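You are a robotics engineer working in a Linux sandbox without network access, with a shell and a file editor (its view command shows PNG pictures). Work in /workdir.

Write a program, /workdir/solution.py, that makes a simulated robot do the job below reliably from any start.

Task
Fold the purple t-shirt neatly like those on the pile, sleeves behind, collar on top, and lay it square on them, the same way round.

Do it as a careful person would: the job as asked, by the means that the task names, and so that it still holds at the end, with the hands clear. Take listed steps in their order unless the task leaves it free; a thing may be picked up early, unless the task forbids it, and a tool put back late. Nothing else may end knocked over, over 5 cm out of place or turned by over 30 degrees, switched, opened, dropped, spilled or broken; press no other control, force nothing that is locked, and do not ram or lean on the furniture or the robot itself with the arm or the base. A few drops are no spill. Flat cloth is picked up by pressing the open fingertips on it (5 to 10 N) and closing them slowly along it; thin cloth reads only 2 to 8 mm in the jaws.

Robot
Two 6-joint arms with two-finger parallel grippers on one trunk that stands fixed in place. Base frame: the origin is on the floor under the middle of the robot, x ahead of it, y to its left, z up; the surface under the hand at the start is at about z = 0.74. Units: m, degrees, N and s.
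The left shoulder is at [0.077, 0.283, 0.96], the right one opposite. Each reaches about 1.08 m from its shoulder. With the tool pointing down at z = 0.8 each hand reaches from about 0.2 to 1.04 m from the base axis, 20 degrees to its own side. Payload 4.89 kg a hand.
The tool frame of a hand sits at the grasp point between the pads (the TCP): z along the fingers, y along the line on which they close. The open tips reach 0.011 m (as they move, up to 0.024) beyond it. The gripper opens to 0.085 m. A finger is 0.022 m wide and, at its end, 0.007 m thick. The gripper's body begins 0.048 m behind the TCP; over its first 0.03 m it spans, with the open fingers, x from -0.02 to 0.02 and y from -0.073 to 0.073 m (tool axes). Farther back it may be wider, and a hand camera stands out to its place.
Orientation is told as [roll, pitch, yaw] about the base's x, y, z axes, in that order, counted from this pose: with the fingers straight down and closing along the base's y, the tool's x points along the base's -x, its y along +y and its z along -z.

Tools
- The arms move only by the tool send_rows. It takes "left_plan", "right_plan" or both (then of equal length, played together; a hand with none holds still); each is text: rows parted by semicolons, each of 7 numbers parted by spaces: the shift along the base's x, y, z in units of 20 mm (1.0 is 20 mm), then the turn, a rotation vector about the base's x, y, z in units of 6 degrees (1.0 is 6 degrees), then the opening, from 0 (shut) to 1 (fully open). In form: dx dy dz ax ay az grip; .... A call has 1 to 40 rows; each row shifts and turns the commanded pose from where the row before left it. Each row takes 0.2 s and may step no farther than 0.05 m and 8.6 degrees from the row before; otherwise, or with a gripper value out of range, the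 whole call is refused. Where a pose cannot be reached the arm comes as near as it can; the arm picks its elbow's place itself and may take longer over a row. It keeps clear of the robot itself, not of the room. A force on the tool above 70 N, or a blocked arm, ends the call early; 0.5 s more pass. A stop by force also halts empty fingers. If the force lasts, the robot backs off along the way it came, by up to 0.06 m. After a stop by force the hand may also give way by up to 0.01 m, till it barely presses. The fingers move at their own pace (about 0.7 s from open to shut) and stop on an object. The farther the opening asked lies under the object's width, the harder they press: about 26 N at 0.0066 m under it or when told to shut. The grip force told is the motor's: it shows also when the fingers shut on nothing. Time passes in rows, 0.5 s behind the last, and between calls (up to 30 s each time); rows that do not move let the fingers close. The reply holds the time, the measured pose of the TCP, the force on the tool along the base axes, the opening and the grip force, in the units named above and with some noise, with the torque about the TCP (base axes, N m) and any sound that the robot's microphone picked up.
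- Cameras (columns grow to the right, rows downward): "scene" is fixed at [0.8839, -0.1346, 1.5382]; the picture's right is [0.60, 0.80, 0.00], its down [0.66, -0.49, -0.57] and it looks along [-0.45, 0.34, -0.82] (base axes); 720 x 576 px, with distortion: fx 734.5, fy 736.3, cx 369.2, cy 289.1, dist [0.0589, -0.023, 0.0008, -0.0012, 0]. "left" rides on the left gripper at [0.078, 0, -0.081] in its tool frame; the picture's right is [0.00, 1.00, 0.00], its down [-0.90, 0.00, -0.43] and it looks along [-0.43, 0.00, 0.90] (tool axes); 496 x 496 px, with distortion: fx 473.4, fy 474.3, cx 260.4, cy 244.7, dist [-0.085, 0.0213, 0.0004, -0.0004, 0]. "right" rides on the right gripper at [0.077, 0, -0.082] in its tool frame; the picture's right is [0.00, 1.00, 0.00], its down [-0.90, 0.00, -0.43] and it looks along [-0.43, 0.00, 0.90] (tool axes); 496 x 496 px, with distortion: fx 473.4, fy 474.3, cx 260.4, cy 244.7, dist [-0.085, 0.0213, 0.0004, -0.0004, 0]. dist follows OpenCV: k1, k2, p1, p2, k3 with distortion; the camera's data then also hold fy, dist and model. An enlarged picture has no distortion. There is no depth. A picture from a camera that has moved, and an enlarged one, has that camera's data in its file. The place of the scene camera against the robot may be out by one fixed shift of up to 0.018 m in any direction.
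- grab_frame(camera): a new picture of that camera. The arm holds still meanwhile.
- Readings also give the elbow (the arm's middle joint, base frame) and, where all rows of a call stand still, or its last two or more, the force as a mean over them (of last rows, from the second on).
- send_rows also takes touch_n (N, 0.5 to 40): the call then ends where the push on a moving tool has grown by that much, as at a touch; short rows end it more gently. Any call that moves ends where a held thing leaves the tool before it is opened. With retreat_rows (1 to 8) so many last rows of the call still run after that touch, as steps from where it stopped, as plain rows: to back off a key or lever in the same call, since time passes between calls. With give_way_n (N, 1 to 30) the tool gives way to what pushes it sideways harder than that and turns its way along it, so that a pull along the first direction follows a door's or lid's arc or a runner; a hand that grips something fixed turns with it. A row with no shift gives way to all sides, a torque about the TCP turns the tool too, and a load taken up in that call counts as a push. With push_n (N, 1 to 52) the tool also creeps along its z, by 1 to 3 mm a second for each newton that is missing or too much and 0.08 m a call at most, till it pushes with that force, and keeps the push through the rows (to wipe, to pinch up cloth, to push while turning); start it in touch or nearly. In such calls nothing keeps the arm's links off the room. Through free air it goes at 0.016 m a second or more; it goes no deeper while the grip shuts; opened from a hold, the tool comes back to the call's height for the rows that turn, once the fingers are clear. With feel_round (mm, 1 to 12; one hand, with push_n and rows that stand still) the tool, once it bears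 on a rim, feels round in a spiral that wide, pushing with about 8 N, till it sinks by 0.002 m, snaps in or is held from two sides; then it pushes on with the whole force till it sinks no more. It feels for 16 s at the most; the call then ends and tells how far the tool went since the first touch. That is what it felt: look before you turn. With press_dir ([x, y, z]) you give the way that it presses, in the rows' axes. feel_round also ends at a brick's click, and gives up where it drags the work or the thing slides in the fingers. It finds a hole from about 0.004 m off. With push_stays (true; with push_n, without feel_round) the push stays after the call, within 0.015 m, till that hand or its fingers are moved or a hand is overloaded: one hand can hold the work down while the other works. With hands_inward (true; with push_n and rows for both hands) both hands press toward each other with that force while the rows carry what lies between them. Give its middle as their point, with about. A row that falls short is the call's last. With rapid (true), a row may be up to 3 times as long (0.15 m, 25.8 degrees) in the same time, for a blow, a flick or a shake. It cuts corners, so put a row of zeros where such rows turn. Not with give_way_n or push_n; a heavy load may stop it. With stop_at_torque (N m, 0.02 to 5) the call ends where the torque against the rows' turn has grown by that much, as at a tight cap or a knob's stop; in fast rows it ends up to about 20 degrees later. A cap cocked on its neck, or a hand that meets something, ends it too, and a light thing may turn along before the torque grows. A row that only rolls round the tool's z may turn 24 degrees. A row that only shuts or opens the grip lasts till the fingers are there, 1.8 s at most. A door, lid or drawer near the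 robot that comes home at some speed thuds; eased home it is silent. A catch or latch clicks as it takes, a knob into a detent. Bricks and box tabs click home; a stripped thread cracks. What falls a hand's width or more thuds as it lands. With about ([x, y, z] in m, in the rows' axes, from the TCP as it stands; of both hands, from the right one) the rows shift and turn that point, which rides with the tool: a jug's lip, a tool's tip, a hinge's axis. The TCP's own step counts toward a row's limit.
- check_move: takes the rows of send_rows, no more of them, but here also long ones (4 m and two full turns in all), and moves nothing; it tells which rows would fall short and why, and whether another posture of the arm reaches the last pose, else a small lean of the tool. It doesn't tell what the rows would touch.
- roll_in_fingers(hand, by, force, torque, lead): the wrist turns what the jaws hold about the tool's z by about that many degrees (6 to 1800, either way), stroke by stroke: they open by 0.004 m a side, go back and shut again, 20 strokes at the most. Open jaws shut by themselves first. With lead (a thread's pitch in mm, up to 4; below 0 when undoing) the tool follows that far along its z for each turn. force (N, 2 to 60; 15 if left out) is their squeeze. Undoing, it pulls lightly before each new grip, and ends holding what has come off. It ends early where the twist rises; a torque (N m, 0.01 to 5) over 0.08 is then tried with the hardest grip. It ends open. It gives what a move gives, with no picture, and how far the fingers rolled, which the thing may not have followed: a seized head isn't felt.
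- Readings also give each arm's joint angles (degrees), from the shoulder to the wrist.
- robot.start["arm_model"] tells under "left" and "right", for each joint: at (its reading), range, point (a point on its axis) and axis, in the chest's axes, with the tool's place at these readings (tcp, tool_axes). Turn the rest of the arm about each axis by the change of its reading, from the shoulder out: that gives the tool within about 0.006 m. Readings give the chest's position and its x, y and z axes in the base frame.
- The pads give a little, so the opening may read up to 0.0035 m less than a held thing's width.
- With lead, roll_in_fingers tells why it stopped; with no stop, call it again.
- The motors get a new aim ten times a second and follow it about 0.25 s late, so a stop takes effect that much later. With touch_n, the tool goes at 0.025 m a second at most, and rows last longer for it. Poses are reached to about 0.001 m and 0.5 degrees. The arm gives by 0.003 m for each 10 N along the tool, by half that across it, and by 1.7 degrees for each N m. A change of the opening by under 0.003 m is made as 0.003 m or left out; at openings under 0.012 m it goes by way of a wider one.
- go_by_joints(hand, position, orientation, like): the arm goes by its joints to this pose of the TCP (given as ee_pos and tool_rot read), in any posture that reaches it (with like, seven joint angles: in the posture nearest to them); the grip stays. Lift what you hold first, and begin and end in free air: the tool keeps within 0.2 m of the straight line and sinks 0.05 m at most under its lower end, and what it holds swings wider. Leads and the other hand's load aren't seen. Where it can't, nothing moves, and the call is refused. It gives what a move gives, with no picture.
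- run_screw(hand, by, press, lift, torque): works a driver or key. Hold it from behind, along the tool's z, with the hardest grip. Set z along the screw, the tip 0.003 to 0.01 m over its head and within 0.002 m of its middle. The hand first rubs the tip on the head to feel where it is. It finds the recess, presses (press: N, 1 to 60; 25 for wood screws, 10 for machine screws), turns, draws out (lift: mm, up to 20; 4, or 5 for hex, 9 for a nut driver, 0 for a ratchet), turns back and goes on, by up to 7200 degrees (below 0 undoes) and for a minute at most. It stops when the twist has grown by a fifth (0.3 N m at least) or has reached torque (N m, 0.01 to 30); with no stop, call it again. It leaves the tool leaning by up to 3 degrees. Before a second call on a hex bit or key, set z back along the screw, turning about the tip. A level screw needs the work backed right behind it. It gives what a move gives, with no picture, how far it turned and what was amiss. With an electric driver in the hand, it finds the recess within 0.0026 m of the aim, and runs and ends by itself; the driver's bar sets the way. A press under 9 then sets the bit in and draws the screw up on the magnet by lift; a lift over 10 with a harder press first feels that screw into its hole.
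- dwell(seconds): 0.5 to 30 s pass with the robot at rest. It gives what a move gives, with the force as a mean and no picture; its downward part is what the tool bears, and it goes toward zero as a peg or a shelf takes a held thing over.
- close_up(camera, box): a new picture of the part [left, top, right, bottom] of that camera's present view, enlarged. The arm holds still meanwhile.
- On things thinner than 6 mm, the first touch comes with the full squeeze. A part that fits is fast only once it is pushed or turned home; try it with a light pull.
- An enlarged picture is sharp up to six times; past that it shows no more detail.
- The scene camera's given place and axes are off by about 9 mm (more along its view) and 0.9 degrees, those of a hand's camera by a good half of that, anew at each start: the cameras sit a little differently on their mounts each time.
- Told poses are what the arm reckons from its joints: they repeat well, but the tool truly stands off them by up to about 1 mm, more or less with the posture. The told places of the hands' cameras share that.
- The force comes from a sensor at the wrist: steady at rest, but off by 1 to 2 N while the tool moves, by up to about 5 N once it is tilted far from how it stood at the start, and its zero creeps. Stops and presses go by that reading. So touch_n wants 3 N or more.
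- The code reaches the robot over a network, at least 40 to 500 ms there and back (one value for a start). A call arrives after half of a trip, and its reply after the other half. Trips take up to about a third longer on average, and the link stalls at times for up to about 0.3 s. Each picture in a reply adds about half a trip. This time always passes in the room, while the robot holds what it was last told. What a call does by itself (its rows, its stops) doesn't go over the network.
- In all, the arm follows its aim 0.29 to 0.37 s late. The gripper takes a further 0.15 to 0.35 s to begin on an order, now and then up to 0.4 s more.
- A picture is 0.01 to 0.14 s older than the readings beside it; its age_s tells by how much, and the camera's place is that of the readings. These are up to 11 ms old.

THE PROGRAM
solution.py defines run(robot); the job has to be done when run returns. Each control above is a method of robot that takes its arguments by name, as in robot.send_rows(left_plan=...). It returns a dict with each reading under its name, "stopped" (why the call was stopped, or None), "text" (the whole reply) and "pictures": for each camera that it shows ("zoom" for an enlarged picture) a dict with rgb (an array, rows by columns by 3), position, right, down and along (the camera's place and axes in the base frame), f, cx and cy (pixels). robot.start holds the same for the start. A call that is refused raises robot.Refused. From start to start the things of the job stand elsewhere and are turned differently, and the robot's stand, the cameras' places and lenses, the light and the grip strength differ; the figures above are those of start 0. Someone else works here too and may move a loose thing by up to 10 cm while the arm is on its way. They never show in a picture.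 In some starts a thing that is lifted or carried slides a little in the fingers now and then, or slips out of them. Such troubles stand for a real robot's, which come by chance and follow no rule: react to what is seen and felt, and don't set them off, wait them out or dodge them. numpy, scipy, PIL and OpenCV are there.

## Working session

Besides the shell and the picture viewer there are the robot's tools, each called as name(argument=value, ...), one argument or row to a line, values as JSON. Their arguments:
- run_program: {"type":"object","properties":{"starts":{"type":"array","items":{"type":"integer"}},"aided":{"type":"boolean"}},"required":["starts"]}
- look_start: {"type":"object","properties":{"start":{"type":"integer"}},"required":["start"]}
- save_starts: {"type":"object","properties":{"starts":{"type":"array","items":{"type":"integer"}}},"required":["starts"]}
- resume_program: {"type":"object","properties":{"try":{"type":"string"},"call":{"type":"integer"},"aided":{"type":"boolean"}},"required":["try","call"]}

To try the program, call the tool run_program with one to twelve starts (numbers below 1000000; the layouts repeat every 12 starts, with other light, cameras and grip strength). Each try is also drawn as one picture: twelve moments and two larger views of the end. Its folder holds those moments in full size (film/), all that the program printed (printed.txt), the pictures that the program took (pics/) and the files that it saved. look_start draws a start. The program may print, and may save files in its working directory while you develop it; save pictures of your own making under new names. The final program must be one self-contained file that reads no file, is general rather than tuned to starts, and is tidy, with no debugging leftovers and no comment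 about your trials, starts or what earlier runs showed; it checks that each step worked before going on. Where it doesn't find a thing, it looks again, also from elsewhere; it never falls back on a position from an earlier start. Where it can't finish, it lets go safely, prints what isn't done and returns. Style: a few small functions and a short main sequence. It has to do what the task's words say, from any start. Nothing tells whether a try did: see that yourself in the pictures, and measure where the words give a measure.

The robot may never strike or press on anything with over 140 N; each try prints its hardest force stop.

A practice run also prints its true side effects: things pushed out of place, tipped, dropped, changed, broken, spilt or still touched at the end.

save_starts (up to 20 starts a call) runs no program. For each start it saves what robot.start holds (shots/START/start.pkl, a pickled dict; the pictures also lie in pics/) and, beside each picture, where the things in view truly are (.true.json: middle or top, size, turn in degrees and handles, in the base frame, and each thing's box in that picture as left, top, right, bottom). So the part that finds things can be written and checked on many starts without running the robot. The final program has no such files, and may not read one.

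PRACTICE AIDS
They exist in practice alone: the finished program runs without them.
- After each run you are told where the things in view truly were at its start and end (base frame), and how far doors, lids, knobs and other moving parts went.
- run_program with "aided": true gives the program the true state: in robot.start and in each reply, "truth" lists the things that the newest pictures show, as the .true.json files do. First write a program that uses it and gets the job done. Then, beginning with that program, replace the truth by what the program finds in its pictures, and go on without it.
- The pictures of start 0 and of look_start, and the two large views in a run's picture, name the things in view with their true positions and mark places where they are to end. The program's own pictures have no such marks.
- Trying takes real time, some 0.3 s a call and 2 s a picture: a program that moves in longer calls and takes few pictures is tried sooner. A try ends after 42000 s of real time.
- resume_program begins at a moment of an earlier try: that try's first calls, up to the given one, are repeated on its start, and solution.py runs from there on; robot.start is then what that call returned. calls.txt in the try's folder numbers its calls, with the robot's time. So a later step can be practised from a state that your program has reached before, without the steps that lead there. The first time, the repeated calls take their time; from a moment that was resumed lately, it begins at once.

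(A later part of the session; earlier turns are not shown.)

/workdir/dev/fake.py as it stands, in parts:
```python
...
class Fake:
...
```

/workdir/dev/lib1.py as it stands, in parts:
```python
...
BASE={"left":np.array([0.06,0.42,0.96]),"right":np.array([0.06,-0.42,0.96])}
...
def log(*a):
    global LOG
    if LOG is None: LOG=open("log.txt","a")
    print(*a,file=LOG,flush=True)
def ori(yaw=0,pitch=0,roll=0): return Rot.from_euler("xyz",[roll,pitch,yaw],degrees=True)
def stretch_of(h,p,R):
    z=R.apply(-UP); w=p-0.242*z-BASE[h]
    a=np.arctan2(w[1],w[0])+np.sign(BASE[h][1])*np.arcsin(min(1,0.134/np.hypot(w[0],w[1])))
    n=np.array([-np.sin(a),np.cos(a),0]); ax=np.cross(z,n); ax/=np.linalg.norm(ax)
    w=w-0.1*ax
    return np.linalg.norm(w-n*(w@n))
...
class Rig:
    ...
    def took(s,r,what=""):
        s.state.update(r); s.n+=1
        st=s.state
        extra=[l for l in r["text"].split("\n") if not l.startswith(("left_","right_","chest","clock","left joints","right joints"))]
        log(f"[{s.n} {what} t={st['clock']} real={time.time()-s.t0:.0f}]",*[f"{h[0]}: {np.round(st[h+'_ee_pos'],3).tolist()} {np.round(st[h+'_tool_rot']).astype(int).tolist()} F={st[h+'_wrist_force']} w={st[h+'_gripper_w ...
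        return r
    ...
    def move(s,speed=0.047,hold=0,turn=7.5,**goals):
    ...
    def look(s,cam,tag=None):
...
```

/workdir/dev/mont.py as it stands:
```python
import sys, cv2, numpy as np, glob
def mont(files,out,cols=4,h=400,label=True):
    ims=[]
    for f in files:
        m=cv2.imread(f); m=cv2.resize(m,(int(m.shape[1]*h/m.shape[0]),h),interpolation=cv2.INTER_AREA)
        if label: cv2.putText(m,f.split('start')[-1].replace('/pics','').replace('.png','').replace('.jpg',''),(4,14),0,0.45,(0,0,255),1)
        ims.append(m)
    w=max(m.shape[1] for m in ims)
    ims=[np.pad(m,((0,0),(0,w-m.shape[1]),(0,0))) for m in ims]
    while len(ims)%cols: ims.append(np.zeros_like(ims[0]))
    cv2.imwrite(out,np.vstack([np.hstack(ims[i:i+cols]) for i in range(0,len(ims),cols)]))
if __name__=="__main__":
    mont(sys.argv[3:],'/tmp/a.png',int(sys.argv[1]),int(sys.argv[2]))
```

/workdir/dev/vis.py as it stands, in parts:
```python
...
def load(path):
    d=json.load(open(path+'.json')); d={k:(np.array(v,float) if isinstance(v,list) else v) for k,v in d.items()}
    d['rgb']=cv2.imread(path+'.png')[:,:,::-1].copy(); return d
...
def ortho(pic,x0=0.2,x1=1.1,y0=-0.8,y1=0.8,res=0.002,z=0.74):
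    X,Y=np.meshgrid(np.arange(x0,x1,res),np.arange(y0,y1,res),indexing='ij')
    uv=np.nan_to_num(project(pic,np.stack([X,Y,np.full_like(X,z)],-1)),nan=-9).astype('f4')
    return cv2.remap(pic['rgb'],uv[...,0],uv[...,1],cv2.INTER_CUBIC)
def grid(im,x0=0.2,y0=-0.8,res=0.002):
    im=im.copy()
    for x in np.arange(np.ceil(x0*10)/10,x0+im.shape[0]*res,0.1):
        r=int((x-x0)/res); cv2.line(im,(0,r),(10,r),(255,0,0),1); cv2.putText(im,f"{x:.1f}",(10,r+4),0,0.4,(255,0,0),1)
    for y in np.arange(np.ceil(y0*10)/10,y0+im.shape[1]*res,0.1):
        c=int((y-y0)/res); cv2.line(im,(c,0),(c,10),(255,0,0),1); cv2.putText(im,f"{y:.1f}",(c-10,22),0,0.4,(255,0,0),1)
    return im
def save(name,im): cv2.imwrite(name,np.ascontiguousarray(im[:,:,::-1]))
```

View /tmp/a.png

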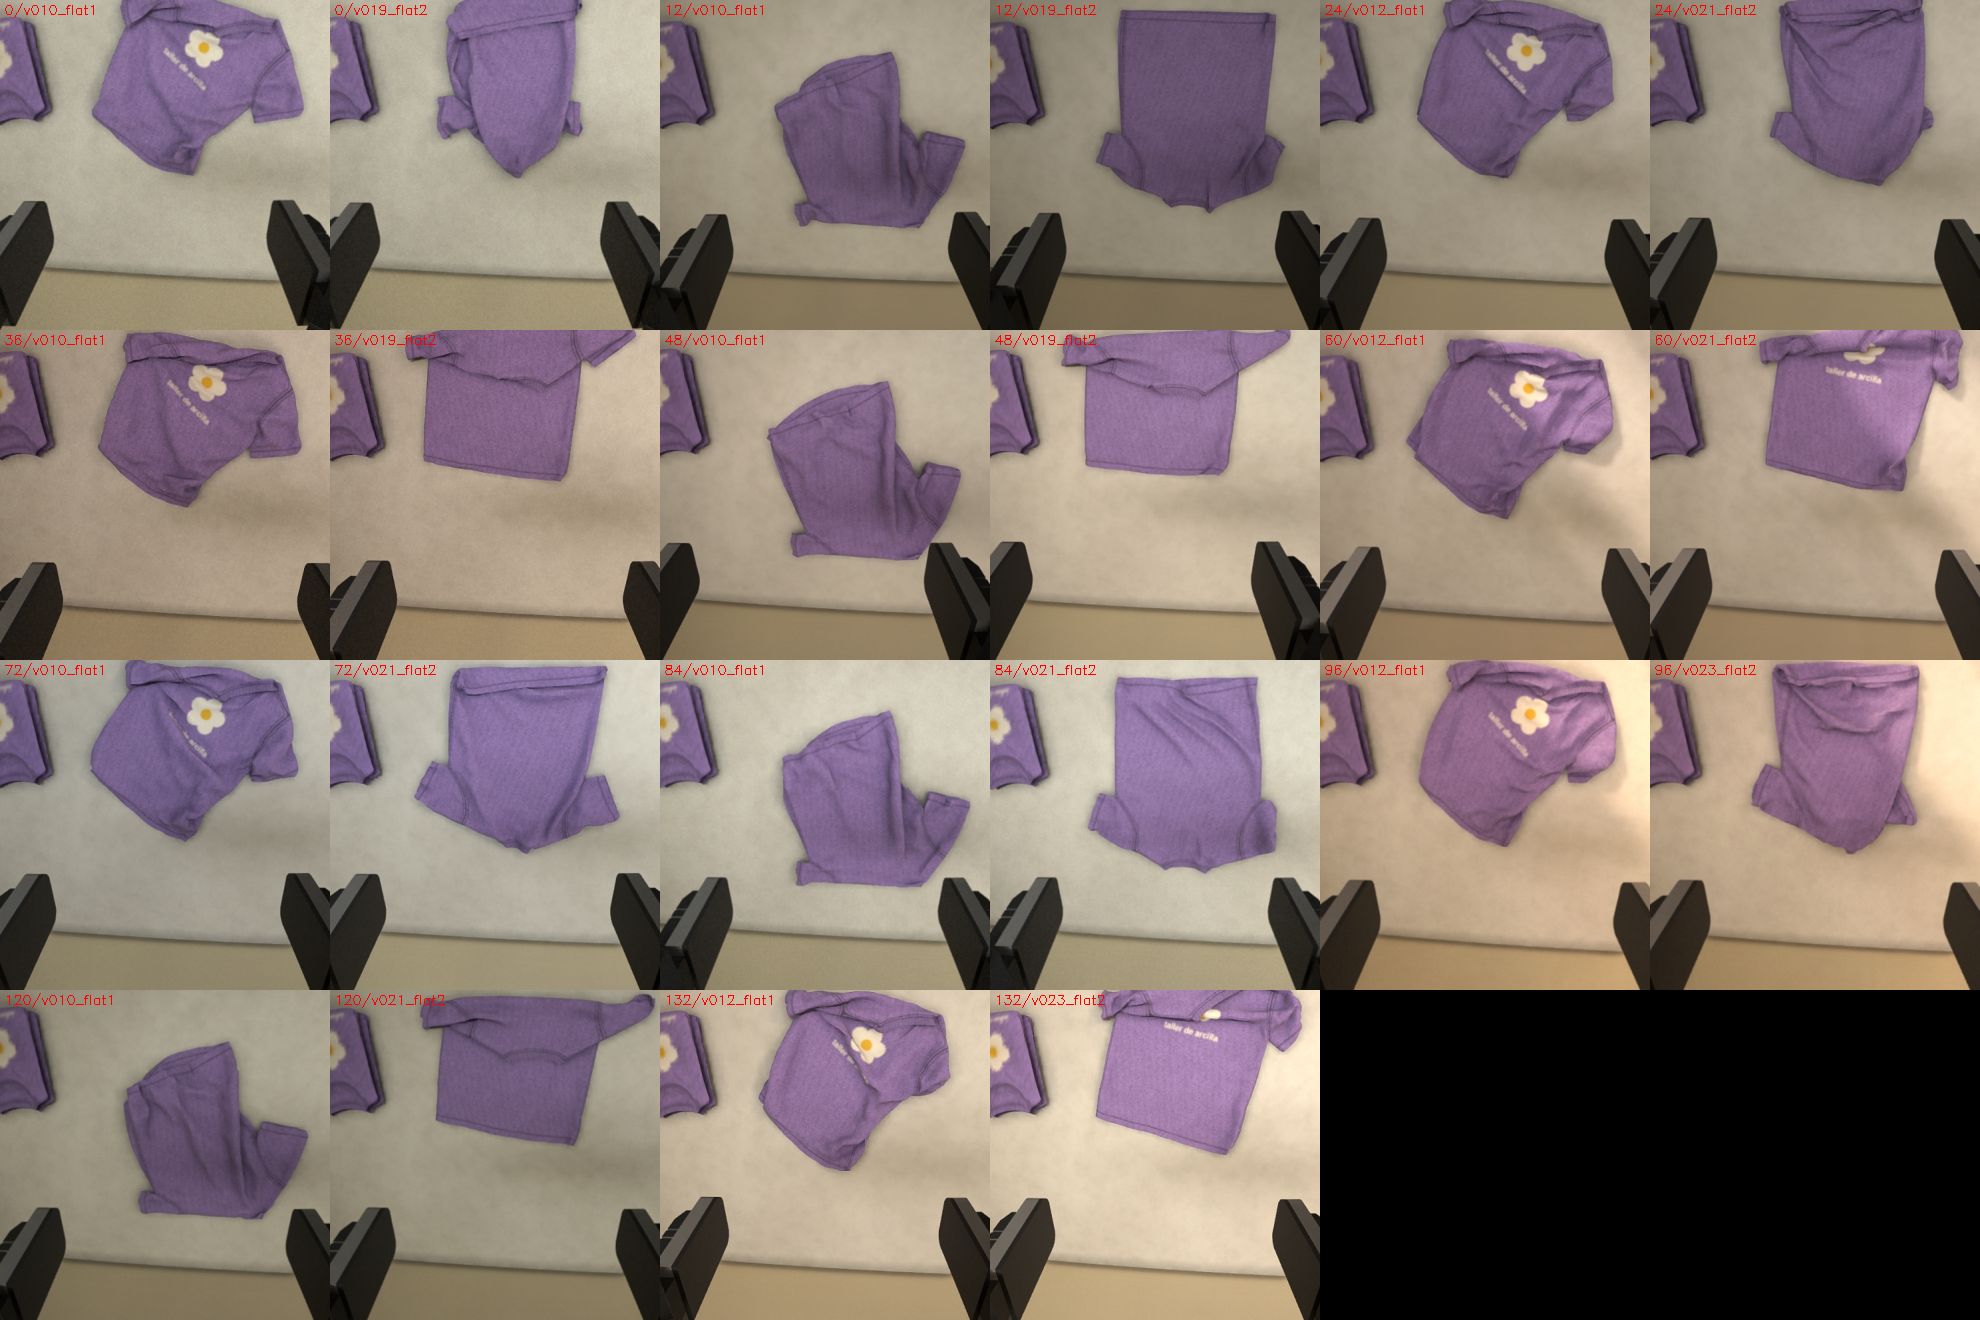

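```bash
cd /workdir/dev; cut -c1-400 ../runs/004_start108/log.txt | tail -3; cut -c1-200 ../runs/004_start12/log.txt | sed -n '10,15p'; python3 -c "
from vis import *
import glob
ims=[]
for f in ('12/v010_flat1','12/v019_flat2','0/v010_flat1','132/v023_flat2'):
    p=load('../runs/004_start'+f)
    c=ortho(p,0.36,0.92,-0.14,0.42,0.0008,0.743)
    for i,q in enumerate(p['truth']['own_corners']+[p['truth']['neck']]):
        cv2.circle(c,(int((q[1]+0.14)/0.0008),int((q[0]-0.36)/0.0008)),3,(255,255,0),-1)
    ims.append(grid(c,0.36,-0.14,0.0008)[:700,:700])
save('/tmp/a.png',np.vstack([np.hstack(ims[:2]),np.hstack(ims[2:])]))
"
```

```text
[2 rows8 t=4.8 real=8] l: [0.598, 0.191, 0.87] [0, 0, 45] F=[0.1, -0.8, -0.3] w=0.0379 r: [0.775, 0.04, 0.87] [0, 0, 0] F=[0.2, 0.1, -0.3] w=0.0388
[3 rows10 t=14.3 real=414] l: [0.6, 0.189, 0.769] [0, 0, 44] F=[0.7, -1.5, 8.1] w=0.0084 r: [0.775, 0.04, 0.769] [0, 0, 0] F=[-0.4, 0.2, 7.6] w=0.0071
[4 rows12 t=16.0 real=490] l: [0.598, 0.195, 0.887] [0, 0, 43] F=[-0.1, 0.1, 0.4] w=0.0 r: [0.764, 0.038, 0.887] [0, 0, 0] F=[0.2, -0.4, -0.5] w=0.0071 stopped in row 4 (left hand): the held thing left the tool; the commanded pose is now the measured one
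[10 look left flat1 real=820] {'own_corners': [[0.599, -0.041, 0.751], [0.493, 0.198, 0.744], [0.686, 0.37, 0.752], [0.849, 0.005, 0.742]], 'neck': [0.867, 0.246, 0.742], 'lies_open': 0.76}
[11 rows15 t=33.0 real=828] l: [0.493, 0.199, 0.87] [0, 0, 24] F=[-0.3, 0.0, -0.2] w=0.0384 r: [0.599, -0.042, 0.87] [0, 0, 24] F=[-0.3, 0.4, 0.9] w=0.038
[12 rows10 t=42.6 real=1057] l: [0.494, 0.198, 0.766] [0, 0, 24] F=[-0.3, -0.5, 2.7] w=0.0028 r: [0.599, -0.041, 0.767] [0, 0, 24] F=[0.2, 0.2, 3.2] w=0.0032
[13 rows12 t=45.7 real=1131] l: [0.599, 0.271, 1.218] [0, 0, 0] F=[-0.6, -0.7, -1.6] w=0.0028 r: [0.6, 0.029, 1.219] [0, 0, 0] F=[-0.9, 0.1, 0.1] w=0.0032
[14 rows2 t=47.9 real=1185] l: [0.6, 0.298, 1.218] [0, 0, 0] F=[-0.7, -2.3, -1.5] w=0.0028 r: [0.6, 0.001, 1.219] [0, 0, 0] F=[-0.3, 2.5, 0.8] w=0.0032 stopped in row 1 (right hand): the force on the 
[15 look scene hang real=1189] {'own_corners': [[0.595, 0.001, 1.204], [0.602, 0.299, 1.197], [0.577, 0.283, 0.852], [0.629, -0.062, 0.892]], 'neck': [0.624, 0.142, 0.801], 'lies_open': 0.15}
```

View /tmp/a.png

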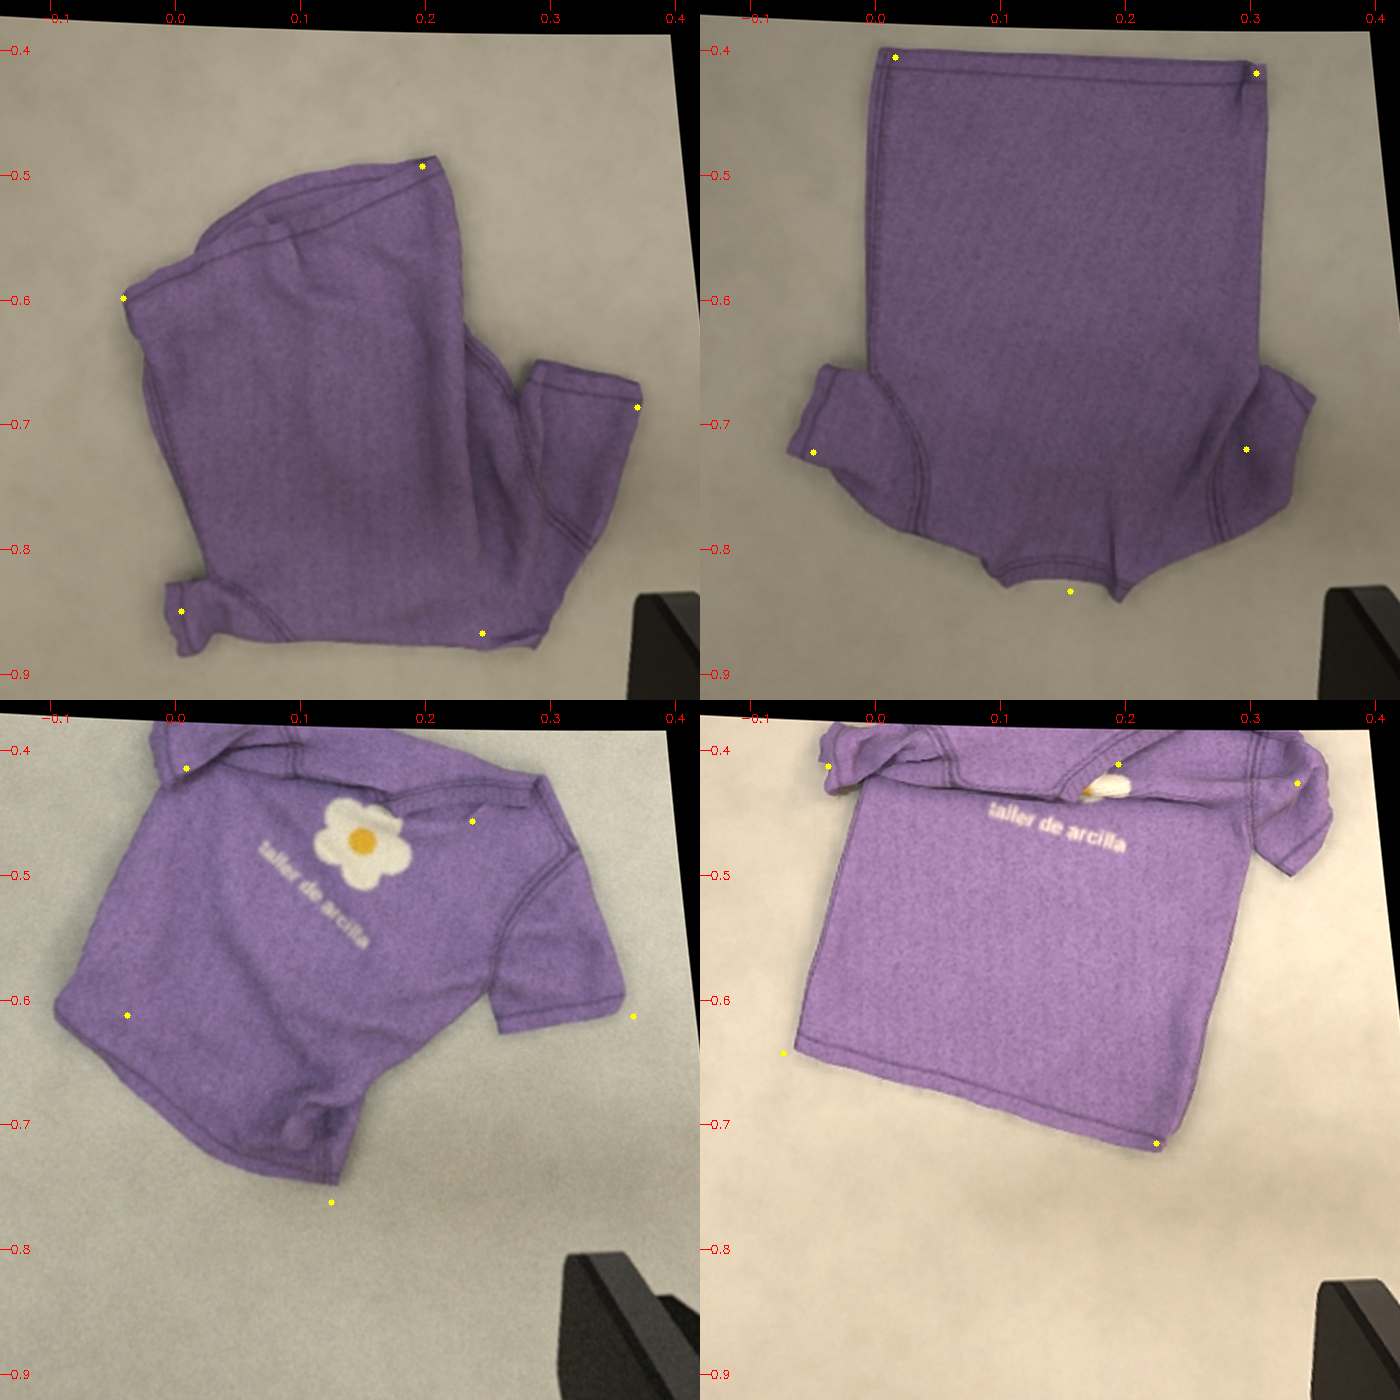

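```bash
cd /workdir/dev
cat > e4.py <<'EOF'
def mount(g,h):
    pic=g.robot.start["pictures"][h]; st=g.robot.start
    R=Rot.from_euler("xyz",st[h+"_tool_rot"],degrees=True)
    return R.inv().apply(pic["position"]-st[h+"_ee_pos"])
def view_pose(g,h,target,height,back=0.12,yaw=0):
    target=np.array([*target[:2],0.74]); eye=target+ori(yaw).apply([-back,0,height])
    for i in range(60):
        d=ori(yaw).inv().apply(target-eye); d/=np.linalg.norm(d)
        R=ori(yaw,25.5-np.degrees(np.arctan2(d[0],-d[2])))
        R=Rot.from_rotvec(ori(yaw).apply([np.arcsin(d[1]),0,0]))*R
        p=eye-R.apply(mount(g,h))
        if stretch_of(h,p,R)<0.79: break
        e=BASE[h]+[0.2,0,0.2]-eye; eye=eye+0.01*e/np.linalg.norm(e)
    return p,R,1.0
def run(robot):
    g=Rig(robot)
    T={t["name"]:np.array(t["centre"]) for t in robot.start["truth"][::-1]}
    heap=T["purple t-shirt"]
    g.move(left=view_pose(g,"left",(0.66,0.27),0.68,0.2),right=view_pose(g,"right",(0.66,-0.3),0.68,0.2))
    g.look("left","survL"); g.look("right","survR")
    for h,o in (("left","right"),("right","left")):
        park=((0.42,0.42 if o=="left" else -0.33,1.15),ori(0),1.0)
        g.move(**{o:park})
        for i,(yaw,height,back) in enumerate(((0,0.6,0.05),(55,0.36,0.1),(0,0.33,0.22),(-55,0.36,0.1),(0,0.33,0.0))):
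            g.move(**{h:view_pose(g,h,heap,height,back,yaw)})
            g.look(h,f"cal{h}{i}")
    pile=T.get("folded purple t-shirt")
    if pile is None: pile=np.array([0.55,-0.3,0.77])
    for i,(height,back) in enumerate(((0.5,0.03),(0.4,0.15))):
        g.move(right=view_pose(g,"right",pile,height,back)); g.look("right",f"pile{i}")
    json.dump(robot.start["truth"],open("truth.json","w"))
    for h,pts in (("right",[(0.48,0.17),(0.85,-0.0)]),("left",[(0.5,0.2),(0.88,0.2)])):
        for p in pts:
            if np.linalg.norm(heap[:2]-p)<0.22 or np.linalg.norm(pile[:2]-p)<0.22: continue
            g.move(**{h:[((*p,0.95),ori(0),0.45),((*p,0.775),)]})
            g.move(**{h:((*p,0.755),)},touch_n=5)
            r=g.took(robot.dwell(seconds=0.5)); log("touch",h,r[h+"_ee_pos"],r[h+"_tool_rot"],r[h+"_mean force"])
            g.move(**{h:((*p,0.95),)})
        g.move(**{h:((0.42,0.42 if h=="left" else -0.33,1.15),ori(0),1.0)})
    g.move(left=((0.55,0.25,0.95),ori(-90),0.45),right=((0.55,-0.05,0.95),ori(90),0.45))
    r=robot.check_move(left_plan=";".join(["0 -0.25 0 0 0 0 0.45"]*24),right_plan=";".join(["0 0.25 0 0 0 0 0.45"]*24)); log(r["text"])
    g.move(left=((0.55,0.25,0.95),ori(0),0.45),right=((0.55,-0.05,0.95),ori(0),0.45))
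    r=robot.check_move(left_plan=";".join(["0 -0.25 0 0 0 0 0.45"]*24),right_plan=";".join(["0 0.25 0 0 0 0 0.45"]*24)); log(r["text"])
    g.move(left=((0.55,0.18,0.95),ori(-90),0.45),right=((0.55,0.02,0.95),ori(90),0.45))
    g.look("left","close")
    g.move(left=((0.55,0.165,0.95),),right=((0.55,0.035,0.95),),speed=0.005)
EOF
cat lib1.py e4.py > ../solution.py; cd /tmp/x_start72 && rm -f log.txt && python3 -c "
import sys; sys.path.insert(0,'/workdir/dev')
import solution as S, fake, numpy as np, json
r=fake.Fake(5); r.start['truth']=json.load(open('/workdir/shots/5/pics/000_right.true.json'))['things']+json.load(open('/workdir/shots/5/pics/000_scene.true.json'))['things']
r.dwell=lambda seconds: dict(r.st,**{'left_mean force':0,'right_mean force':0,'text':''}); r.check_move=lambda **k: {'text':''}
S.run(r)"; grep rows log.txt | cut -c1-190 | head -16
```

```text
[1 rows11 t=2.9 real=0] l: [0.523, 0.27, 1.328] [0, 9, 0] F=[0.0, 0.0, 0.0] w=0.085 r: [0.524, -0.3, 1.327] [0, 9, 0] F=[0.0, 0.0, 0.0] w=0.085 
[4 rows5 t=4.6 real=0] l: [0.523, 0.27, 1.328] [0, 9, 0] F=[0.0, 0.0, 0.0] w=0.085 r: [0.42, -0.33, 1.15] [0, 0, 0] F=[0.0, 0.0, 0.0] w=0.085 
[5 rows10 t=7.3 real=0] l: [0.526, -0.161, 1.204] [-17, 13, -4] F=[0.0, 0.0, 0.0] w=0.085 r: [0.42, -0.33, 1.15] [0, 0, 0] F=[0.0, 0.0, 0.0] w=0.085 
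[7 rows7 t=9.4 real=0] l: [0.555, -0.309, 1.006] [-5, 14, 54] F=[0.0, 0.0, 0.0] w=0.085 r: [0.42, -0.33, 1.15] [0, 0, 0] F=[0.0, 0.0, 0.0] w=0.085 
[9 rows7 t=11.5 real=0] l: [0.455, -0.306, 1.001] [0, -8, 0] F=[0.0, 0.0, 0.0] w=0.085 r: [0.42, -0.33, 1.15] [0, 0, 0] F=[0.0, 0.0, 0.0] w=0.085 
[11 rows7 t=13.6 real=0] l: [0.55, -0.238, 1.019] [-2, 3, -55] F=[0.0, 0.0, 0.0] w=0.085 r: [0.42, -0.33, 1.15] [0, 0, 0] F=[0.0, 0.0, 0.0] w=0.085 
[13 rows7 t=15.7 real=0] l: [0.59, -0.234, 0.985] [-17, 17, -5] F=[0.0, 0.0, 0.0] w=0.085 r: [0.42, -0.33, 1.15] [0, 0, 0] F=[0.0, 0.0, 0.0] w=0.085 
[15 rows15 t=19.4 real=0] l: [0.42, 0.42, 1.15] [0, 0, 0] F=[0.0, 0.0, 0.0] w=0.085 r: [0.42, -0.33, 1.15] [0, 0, 0] F=[0.0, 0.0, 0.0] w=0.085 
[16 rows4 t=20.9 real=0] l: [0.42, 0.42, 1.15] [0, 0, 0] F=[0.0, 0.0, 0.0] w=0.085 r: [0.581, -0.306, 1.236] [0, 21, 0] F=[0.0, 0.0, 0.0] w=0.085 
[18 rows7 t=23.0 real=0] l: [0.42, 0.42, 1.15] [0, 0, 0] F=[0.0, 0.0, 0.0] w=0.085 r: [0.565, -0.336, 1.006] [0, 10, 55] F=[0.0, 0.0, 0.0] w=0.085 
[20 rows7 t=25.1 real=0] l: [0.42, 0.42, 1.15] [0, 0, 0] F=[0.0, 0.0, 0.0] w=0.085 r: [0.456, -0.306, 1.0] [0, -8, 0] F=[0.0, 0.0, 0.0] w=0.085 
[22 rows7 t=27.2 real=0] l: [0.42, 0.42, 1.15] [0, 0, 0] F=[0.0, 0.0, 0.0] w=0.085 r: [0.566, -0.275, 1.006] [0, 10, -55] F=[0.0, 0.0, 0.0] w=0.085 
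[24 rows7 t=29.3 real=0] l: [0.42, 0.42, 1.15] [0, 0, 0] F=[0.0, 0.0, 0.0] w=0.085 r: [0.622, -0.306, 0.962] [0, 26, 0] F=[0.0, 0.0, 0.0] w=0.085 
[26 rows8 t=31.6 real=0] l: [0.42, 0.42, 1.15] [0, 0, 0] F=[0.0, 0.0, 0.0] w=0.085 r: [0.524, -0.6, 1.135] [0, 22, 0] F=[0.0, 0.0, 0.0] w=0.085 
[28 rows3 t=32.9 real=0] l: [0.42, 0.42, 1.15] [0, 0, 0] F=[0.0, 0.0, 0.0] w=0.085 r: [0.433, -0.6, 1.052] [0, 5, 0] F=[0.0, 0.0, 0.0] w=0.085 
[30 rows21 t=37.8 real=0] l: [0.42, 0.42, 1.15] [0, 0, 0] F=[0.0, 0.0, 0.0] w=0.085 r: [0.48, 0.17, 0.775] [0, 0, 0] F=[0.0, 0.0, 0.0] w=0.038250000000000006 
```

```bash
cd /workdir/dev; sed -i 's/0.42 if o=="left" else -0.33/0.42 if o=="left" else min(-0.33,heap[1]-0.36)/; s/(0.85,-0.0)/(0.8,0.0)/; s/(0.88,0.2)/(0.82,0.2)/' e4.py; cat lib1.py e4.py > ../solution.py
```

```text
(no output)
```

run_program(
  starts=[144,1,2,3,4,5,6,7,8,9,10,11],
  aided=true,
)

```text
start 144: the program ran to its end; ended at 59 s after 38 calls; force stops 0; side effects: none; picture: runs/005_start144/film.png
truly, at the start (base frame, m): purple t-shirt middle [0.683, 0.095, 0.766], its own corners (two of the hem, then the upper outer ends) [[0.702, 0.094, 0.741], [0.652, 0.138, 0.741], [0.62, 0.166, 0.745], [0.768, 0.045, 0.741]], the middle of its top edge [0.647, 0.204, 0.741], 24% lying open; folded purple t-shirt middle [0.53, -0.288, 0.771], turned -84.0 degrees; folded purple t-shirt middle [0.542, -0.279, 0.75], turned -86.0 degrees
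truly, at the end (base frame, m): purple t-shirt middle [0.683, 0.095, 0.766], its own corners (two of the hem, then the upper outer ends) [[0.702, 0.094, 0.741], [0.652, 0.138, 0.741], [0.62, 0.166, 0.745], [0.768, 0.045, 0.741]], the middle of its top edge [0.647, 0.204, 0.741], 24% lying open; folded purple t-shirt middle [0.53, -0.288, 0.771], turned -84.0 degrees; folded purple t-shirt middle [0.542, -0.279, 0.75], turned -86.0 degrees

start 1: the program ran to its end; ended at 70 s after 46 calls; force stops 0; side effects: none; picture: runs/005_start1/film.png
truly, at the start (base frame, m): purple t-shirt middle [0.747, 0.122, 0.766], its own corners (two of the hem, then the upper outer ends) [[0.766, 0.124, 0.741], [0.711, 0.162, 0.741], [0.676, 0.185, 0.745], [0.838, 0.084, 0.741]], the middle of its top edge [0.698, 0.227, 0.741], 24% lying open; folded purple t-shirt middle [0.783, -0.168, 0.771], turned -57.0 degrees; folded purple t-shirt middle [0.788, -0.163, 0.75], turned -60.0 degrees
truly, at the end (base frame, m): purple t-shirt middle [0.747, 0.122, 0.766], its own corners (two of the hem, then the upper outer ends) [[0.766, 0.124, 0.741], [0.711, 0.162, 0.741], [0.676, 0.185, 0.745], [0.838, 0.084, 0.741]], the middle of its top edge [0.698, 0.227, 0.741], 24% lying open; folded purple t-shirt middle [0.788, -0.163, 0.75], turned -60.0 degrees

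start 2: the program ran to its end; ended at 83 s after 54 calls; force stops 0; side effects: none; picture: runs/005_start2/film.png
truly, at the start (base frame, m): purple t-shirt middle [0.566, -0.033, 0.766], its own corners (two of the hem, then the upper outer ends) [[0.582, -0.043, 0.741], [0.56, 0.02, 0.741], [0.545, 0.059, 0.745], [0.617, -0.118, 0.741]], the middle of its top edge [0.587, 0.08, 0.741], 24% lying open; folded purple t-shirt middle [0.516, -0.263, 0.771], turned -109.0 degrees; folded purple t-shirt middle [0.525, -0.26, 0.75], turned -112.0 degrees
truly, at the end (base frame, m): purple t-shirt middle [0.566, -0.033, 0.766], its own corners (two of the hem, then the upper outer ends) [[0.582, -0.043, 0.741], [0.56, 0.02, 0.741], [0.545, 0.059, 0.745], [0.617, -0.118, 0.741]], the middle of its top edge [0.587, 0.08, 0.741], 24% lying open; folded purple t-shirt middle [0.516, -0.263, 0.771], turned -109.0 degrees; folded purple t-shirt middle [0.525, -0.26, 0.75], turned -112.0 degrees

start 3: the program ran to its end; ended at 77 s after 50 calls; force stops 0; side effects: none; picture: runs/005_start3/film.png
truly, at the start (base frame, m): purple t-shirt middle [0.67, 0.031, 0.766], its own corners (two of the hem, then the upper outer ends) [[0.686, 0.019, 0.741], [0.669, 0.084, 0.741], [0.658, 0.125, 0.745], [0.713, -0.058, 0.741]], the middle of its top edge [0.702, 0.141, 0.741], 24% lying open; folded purple t-shirt middle [0.626, -0.251, 0.771], turned -87.0 degrees; folded purple t-shirt middle [0.638, -0.245, 0.75], turned -89.0 degrees
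truly, at the end (base frame, m): purple t-shirt middle [0.67, 0.031, 0.766], its own corners (two of the hem, then the upper outer ends) [[0.686, 0.019, 0.741], [0.669, 0.084, 0.741], [0.658, 0.125, 0.745], [0.713, -0.058, 0.741]], the middle of its top edge [0.702, 0.141, 0.741], 24% lying open; folded purple t-shirt middle [0.626, -0.251, 0.771], turned -87.0 degrees; folded purple t-shirt middle [0.638, -0.245, 0.75], turned -89.0 degrees

start 4: the program ran to its end; ended at 57 s after 42 calls; force stops 0; side effects: none; picture: runs/005_start4/film.png
truly, at the start (base frame, m): purple t-shirt middle [0.604, 0.044, 0.766], its own corners (two of the hem, then the upper outer ends) [[0.623, 0.04, 0.741], [0.581, 0.092, 0.741], [0.554, 0.125, 0.745], [0.68, -0.019, 0.741]], the middle of its top edge [0.588, 0.158, 0.741], 24% lying open; folded purple t-shirt middle [0.567, -0.243, 0.771], turned -83.0 degrees; folded purple t-shirt middle [0.579, -0.233, 0.75], turned -86.0 degrees
truly, at the end (base frame, m): purple t-shirt middle [0.604, 0.044, 0.766], its own corners (two of the hem, then the upper outer ends) [[0.623, 0.04, 0.741], [0.581, 0.092, 0.741], [0.554, 0.125, 0.745], [0.68, -0.019, 0.741]], the middle of its top edge [0.588, 0.158, 0.741], 24% lying open; folded purple t-shirt middle [0.567, -0.243, 0.771], turned -83.0 degrees; folded purple t-shirt middle [0.579, -0.233, 0.75], turned -86.0 degrees

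start 5: the program ran to its end; ended at 96 s after 54 calls; force stops 0; side effects: none; picture: runs/005_start5/film.png
truly, at the start (base frame, m): purple t-shirt middle [0.587, -0.306, 0.766], its own corners (two of the hem, then the upper outer ends) [[0.606, -0.307, 0.741], [0.559, -0.26, 0.741], [0.528, -0.231, 0.745], [0.67, -0.36, 0.741]], the middle of its top edge [0.558, -0.194, 0.741], 24% lying open; folded purple t-shirt middle [0.512, -0.6, 0.771], turned -100.0 degrees; folded purple t-shirt middle [0.522, -0.602, 0.75], turned -103.0 degrees
truly, at the end (base frame, m): purple t-shirt middle [0.587, -0.306, 0.766], its own corners (two of the hem, then the upper outer ends) [[0.606, -0.307, 0.741], [0.559, -0.26, 0.741], [0.528, -0.231, 0.745], [0.67, -0.36, 0.741]], the middle of its top edge [0.558, -0.194, 0.741], 24% lying open

start 6: the program ran to its end; ended at 64 s after 38 calls; force stops 0; side effects: none; picture: runs/005_start6/film.png
truly, at the start (base frame, m): purple t-shirt middle [0.657, 0.128, 0.766], its own corners (two of the hem, then the upper outer ends) [[0.672, 0.116, 0.741], [0.659, 0.182, 0.741], [0.651, 0.223, 0.745], [0.695, 0.037, 0.741]], the middle of its top edge [0.696, 0.237, 0.741], 24% lying open; folded purple t-shirt middle [0.566, -0.235, 0.771], turned -103.0 degrees; folded purple t-shirt middle [0.576, -0.235, 0.75], turned -106.0 degrees
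truly, at the end (base frame, m): purple t-shirt middle [0.657, 0.128, 0.766], its own corners (two of the hem, then the upper outer ends) [[0.672, 0.116, 0.741], [0.659, 0.182, 0.741], [0.651, 0.223, 0.745], [0.695, 0.037, 0.741]], the middle of its top edge [0.696, 0.237, 0.741], 24% lying open; folded purple t-shirt middle [0.566, -0.235, 0.771], turned -103.0 degrees; folded purple t-shirt middle [0.576, -0.235, 0.75], turned -106.0 degrees

start 7: the program ran to its end; ended at 58 s after 38 calls; force stops 0; side effects: none; picture: runs/005_start7/film.png
truly, at the start (base frame, m): purple t-shirt middle [0.681, 0.133, 0.766], its own corners (two of the hem, then the upper outer ends) [[0.699, 0.13, 0.741], [0.656, 0.181, 0.741], [0.629, 0.213, 0.745], [0.758, 0.072, 0.741]], the middle of its top edge [0.661, 0.247, 0.741], 24% lying open; folded purple t-shirt middle [0.59, -0.363, 0.771], turned -66.0 degrees; folded purple t-shirt middle [0.597, -0.357, 0.75], turned -69.0 degrees
truly, at the end (base frame, m): purple t-shirt middle [0.681, 0.133, 0.766], its own corners (two of the hem, then the upper outer ends) [[0.699, 0.13, 0.741], [0.656, 0.181, 0.741], [0.629, 0.213, 0.745], [0.758, 0.072, 0.741]], the middle of its top edge [0.661, 0.247, 0.741], 24% lying open; folded purple t-shirt middle [0.59, -0.363, 0.771], turned -66.0 degrees; folded purple t-shirt middle [0.597, -0.357, 0.75], turned -69.0 degrees

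start 8: the program ran to its end; ended at 87 s after 50 calls; force stops 0; side effects: none; picture: runs/005_start8/film.png
truly, at the start (base frame, m): purple t-shirt middle [0.484, -0.038, 0.766], its own corners (two of the hem, then the upper outer ends) [[0.5, -0.048, 0.741], [0.478, 0.015, 0.741], [0.463, 0.054, 0.745], [0.535, -0.123, 0.741]], the middle of its top edge [0.505, 0.075, 0.741], 24% lying open; folded purple t-shirt middle [0.384, -0.368, 0.771], turned -114.0 degrees; folded purple t-shirt middle [0.393, -0.363, 0.75], turned -116.0 degrees
truly, at the end (base frame, m): purple t-shirt middle [0.484, -0.038, 0.766], its own corners (two of the hem, then the upper outer ends) [[0.5, -0.048, 0.741], [0.478, 0.015, 0.741], [0.463, 0.054, 0.745], [0.535, -0.123, 0.741]], the middle of its top edge [0.505, 0.075, 0.741], 24% lying open

start 9: the program ran to its end; ended at 63 s after 42 calls; force stops 0; side effects: none; picture: runs/005_start9/film.png
truly, at the start (base frame, m): purple t-shirt middle [0.675, 0.068, 0.766], its own corners (two of the hem, then the upper outer ends) [[0.692, 0.06, 0.741], [0.663, 0.12, 0.741], [0.645, 0.158, 0.745], [0.734, -0.011, 0.741]], the middle of its top edge [0.685, 0.183, 0.741], 24% lying open; folded purple t-shirt middle [0.576, -0.186, 0.771], turned -56.0 degrees; folded purple t-shirt middle [0.58, -0.18, 0.75], turned -58.0 degrees
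truly, at the end (base frame, m): purple t-shirt middle [0.675, 0.068, 0.766], its own corners (two of the hem, then the upper outer ends) [[0.692, 0.06, 0.741], [0.663, 0.12, 0.741], [0.645, 0.158, 0.745], [0.734, -0.011, 0.741]], the middle of its top edge [0.685, 0.183, 0.741], 24% lying open; folded purple t-shirt middle [0.576, -0.186, 0.771], turned -56.0 degrees; folded purple t-shirt middle [0.58, -0.18, 0.75], turned -58.0 degrees

start 10: the program ran to its end; ended at 68 s after 46 calls; force stops 0; side effects: none; picture: runs/005_start10/film.png
truly, at the start (base frame, m): purple t-shirt middle [0.593, 0.093, 0.766], its own corners (two of the hem, then the upper outer ends) [[0.611, 0.087, 0.741], [0.574, 0.143, 0.741], [0.551, 0.178, 0.745], [0.662, 0.023, 0.741]], the middle of its top edge [0.587, 0.208, 0.741], 24% lying open; folded purple t-shirt middle [0.507, -0.298, 0.771], turned -87.0 degrees; folded purple t-shirt middle [0.518, -0.292, 0.75], turned -90.0 degrees
truly, at the end (base frame, m): purple t-shirt middle [0.593, 0.093, 0.766], its own corners (two of the hem, then the upper outer ends) [[0.611, 0.087, 0.741], [0.574, 0.143, 0.741], [0.551, 0.178, 0.745], [0.662, 0.023, 0.741]], the middle of its top edge [0.587, 0.208, 0.741], 24% lying open; folded purple t-shirt middle [0.507, -0.298, 0.771], turned -87.0 degrees; folded purple t-shirt middle [0.518, -0.292, 0.75], turned -90.0 degrees

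start 11: the program ran to its end; ended at 91 s after 50 calls; force stops 0; side effects: none; picture: runs/005_start11/film.png
truly, at the start (base frame, m): purple t-shirt middle [0.638, -0.04, 0.766], its own corners (two of the hem, then the upper outer ends) [[0.657, -0.04, 0.741], [0.606, 0.003, 0.741], [0.574, 0.03, 0.745], [0.724, -0.088, 0.741]], the middle of its top edge [0.6, 0.069, 0.741], 24% lying open; folded purple t-shirt middle [0.618, -0.321, 0.771], turned -80.0 degrees; folded purple t-shirt middle [0.629, -0.309, 0.75], turned -83.0 degrees; peg bowl middle [0.945, -0.6, 0.766], turned 90.0 degrees
truly, at the end (base frame, m): purple t-shirt middle [0.638, -0.04, 0.766], its own corners (two of the hem, then the upper outer ends) [[0.657, -0.04, 0.741], [0.606, 0.003, 0.741], [0.574, 0.03, 0.745], [0.724, -0.088, 0.741]], the middle of its top edge [0.6, 0.069, 0.741], 24% lying open; folded purple t-shirt middle [0.618, -0.321, 0.771], turned -80.0 degrees; folded purple t-shirt middle [0.629, -0.309, 0.75], turned -83.0 degrees
```

```bash
cd /workdir; grep -h "^touch" runs/005*/log.txt | head -30; grep -h -i "stopped\|short\|block" runs/005*/log.txt | grep -v "as much as was asked" | cut -c1-420 | sort | uniq -c | sort -rn | head -12; tail -n 12 runs/005_start3/log.txt | cut -c1-400;  python3 dev/mont.py 8 250 $(for s in 144 1 2 3 4 5 6 7 8 9 10 11; do ls runs/005_start$s/v*survR.png runs/005_start$s/v*survL.png; done)
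```

```text
touch right [0.4799, 0.1704, 0.7626] [0.0, 0.0, 0.0] [0.09, -0.32, 0.6]
touch left [0.4987, 0.1995, 0.7628] [-0.2, -0.1, 0.0] [0.1, 0.01, 1.0]
touch right [0.7996, 0.0, 0.7634] [-0.1, -0.1, -0.1] [0.31, 0.69, 0.69]
touch left [0.8197, 0.2006, 0.7623] [-0.2, 0.2, -0.3] [-0.41, -0.76, 1.12]
touch right [0.4798, 0.1696, 0.7629] [-0.1, -0.1, 0.2] [-0.2, -0.15, 1.74]
touch left [0.5001, 0.2005, 0.7626] [0.0, 0.1, 0.1] [0.45, 0.56, 0.27]
touch left [0.8198, 0.1997, 0.7626] [0.0, -0.1, 0.1] [0.37, 0.51, 0.45]
touch right [0.4804, 0.1696, 0.7629] [0.0, -0.1, 0.0] [0.64, 0.21, 0.93]
touch right [0.7995, 0.0001, 0.7627] [0.0, 0.1, 0.0] [0.42, 0.26, 1.12]
touch left [0.5002, 0.2004, 0.7631] [0.0, 0.3, 0.2] [-0.25, 0.06, 0.99]
touch left [0.8192, 0.2, 0.7629] [0.0, 0.2, 0.2] [-0.33, 0.11, 0.82]
touch right [0.4793, 0.1695, 0.7616] [0.0, 0.1, 0.2] [-0.02, 0.23, 0.48]
touch left [0.4999, 0.2004, 0.7627] [0.0, -0.4, 0.1] [0.2, 0.3, 1.55]
touch left [0.8197, 0.2002, 0.7626] [0.0, -0.1, 0.1] [-0.1, 0.33, 0.79]
touch left [0.8203, 0.2003, 0.7627] [-0.2, 0.0, -0.1] [0.16, -0.05, 1.03]
touch right [0.4796, 0.1702, 0.7639] [-0.2, 0.1, 0.1] [0.61, 0.39, 0.55]
touch right [0.8002, 0.0007, 0.7637] [0.0, 0.0, 0.0] [0.04, 0.07, 0.44]
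touch left [0.4994, 0.1998, 0.763] [-0.1, -0.1, 0.1] [-0.12, -0.18, 0.87]
touch left [0.8197, 0.2, 0.7628] [0.0, 0.2, 0.1] [-0.28, -0.25, 0.25]
touch right [0.8002, 0.0003, 0.7623] [-0.2, 0.1, -0.2] [0.07, -0.21, 0.65]
touch left [0.4998, 0.201, 0.763] [-0.3, -0.1, 0.0] [0.04, -0.51, 1.84]
touch left [0.8201, 0.1998, 0.763] [-0.2, 0.1, 0.1] [-0.17, -0.34, 1.17]
touch right [0.4797, 0.1697, 0.7631] [0.0, -0.3, 0.2] [0.35, -0.31, 1.02]
[40 rows1 t=60.4 real=104] l: [0.82, 0.2, 0.763] [0, 0, 0] F=[-0.3, 0.5, 1.8] w=0.038 r: [0.42, -0.33, 1.15] [0, 0, 0] F=[0.3, 0.1, 0.1] w=0.0848 stopped in row 1 (left hand): the force on the tool changed by as much as was asked; the commanded pose now lies on the row's line, as far along as the tool got
[41  t=61.5 real=106] l: [0.82, 0.2, 0.763] [0, 0, 0] F=[0.1, 0.4, 0.4] w=0.038 r: [0.42, -0.33, 1.15] [0, 0, 0] F=[-0.1, 0.1, 0.1] w=0.0848
touch left [0.8197, 0.2002, 0.7626] [0.0, -0.1, 0.1] [-0.1, 0.33, 0.79]
[42 rows4 t=63.0 real=109] l: [0.82, 0.2, 0.949] [0, 0, 0] F=[0.2, 0.3, -0.1] w=0.038 r: [0.42, -0.33, 1.15] [0, 0, 0] F=[-0.2, 0.0, 0.0] w=0.0848
[43 rows11 t=66.0 real=113] l: [0.42, 0.42, 1.149] [0, 0, 0] F=[0.6, 0.3, 0.2] w=0.0852 r: [0.42, -0.33, 1.15] [0, 0, 0] F=[-0.2, 0.3, -0.1] w=0.0848
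[44 rows11 t=68.9 real=117] l: [0.55, 0.25, 0.95] [0, 0, -90] F=[0.1, 0.4, 0.6] w=0.0384 r: [0.55, -0.05, 0.95] [0, 0, 90] F=[-0.2, -0.1, 0.2] w=0.0384
every row is in reach
[45 rows12 t=72.1 real=122] l: [0.55, 0.25, 0.951] [0, 0, 0] F=[0.1, 0.6, 0.0] w=0.0384 r: [0.55, -0.05, 0.95] [0, 0, 0] F=[0.6, 0.6, 0.0] w=0.0384
every row is in reach
[46 rows11 t=75.1 real=127] l: [0.55, 0.18, 0.95] [0, 0, -90] F=[0.4, 0.5, 0.0] w=0.0384 r: [0.55, 0.02, 0.95] [0, 0, 90] F=[0.1, 0.1, 0.1] w=0.0384
[47 look left close real=128] {'own_corners': [[0.686, 0.019, 0.741], [0.669, 0.084, 0.741], [0.658, 0.125, 0.745], [0.713, -0.058, 0.741]], 'neck': [0.702, 0.141, 0.741], 'lies_open': 0.24}
[48 rows4 t=76.8 real=130] l: [0.55, 0.166, 0.95] [0, 0, -90] F=[0.2, 0.3, 0.4] w=0.0384 r: [0.55, 0.035, 0.95] [0, 0, 90] F=[-0.1, 0.5, 0.3] w=0.0384
```

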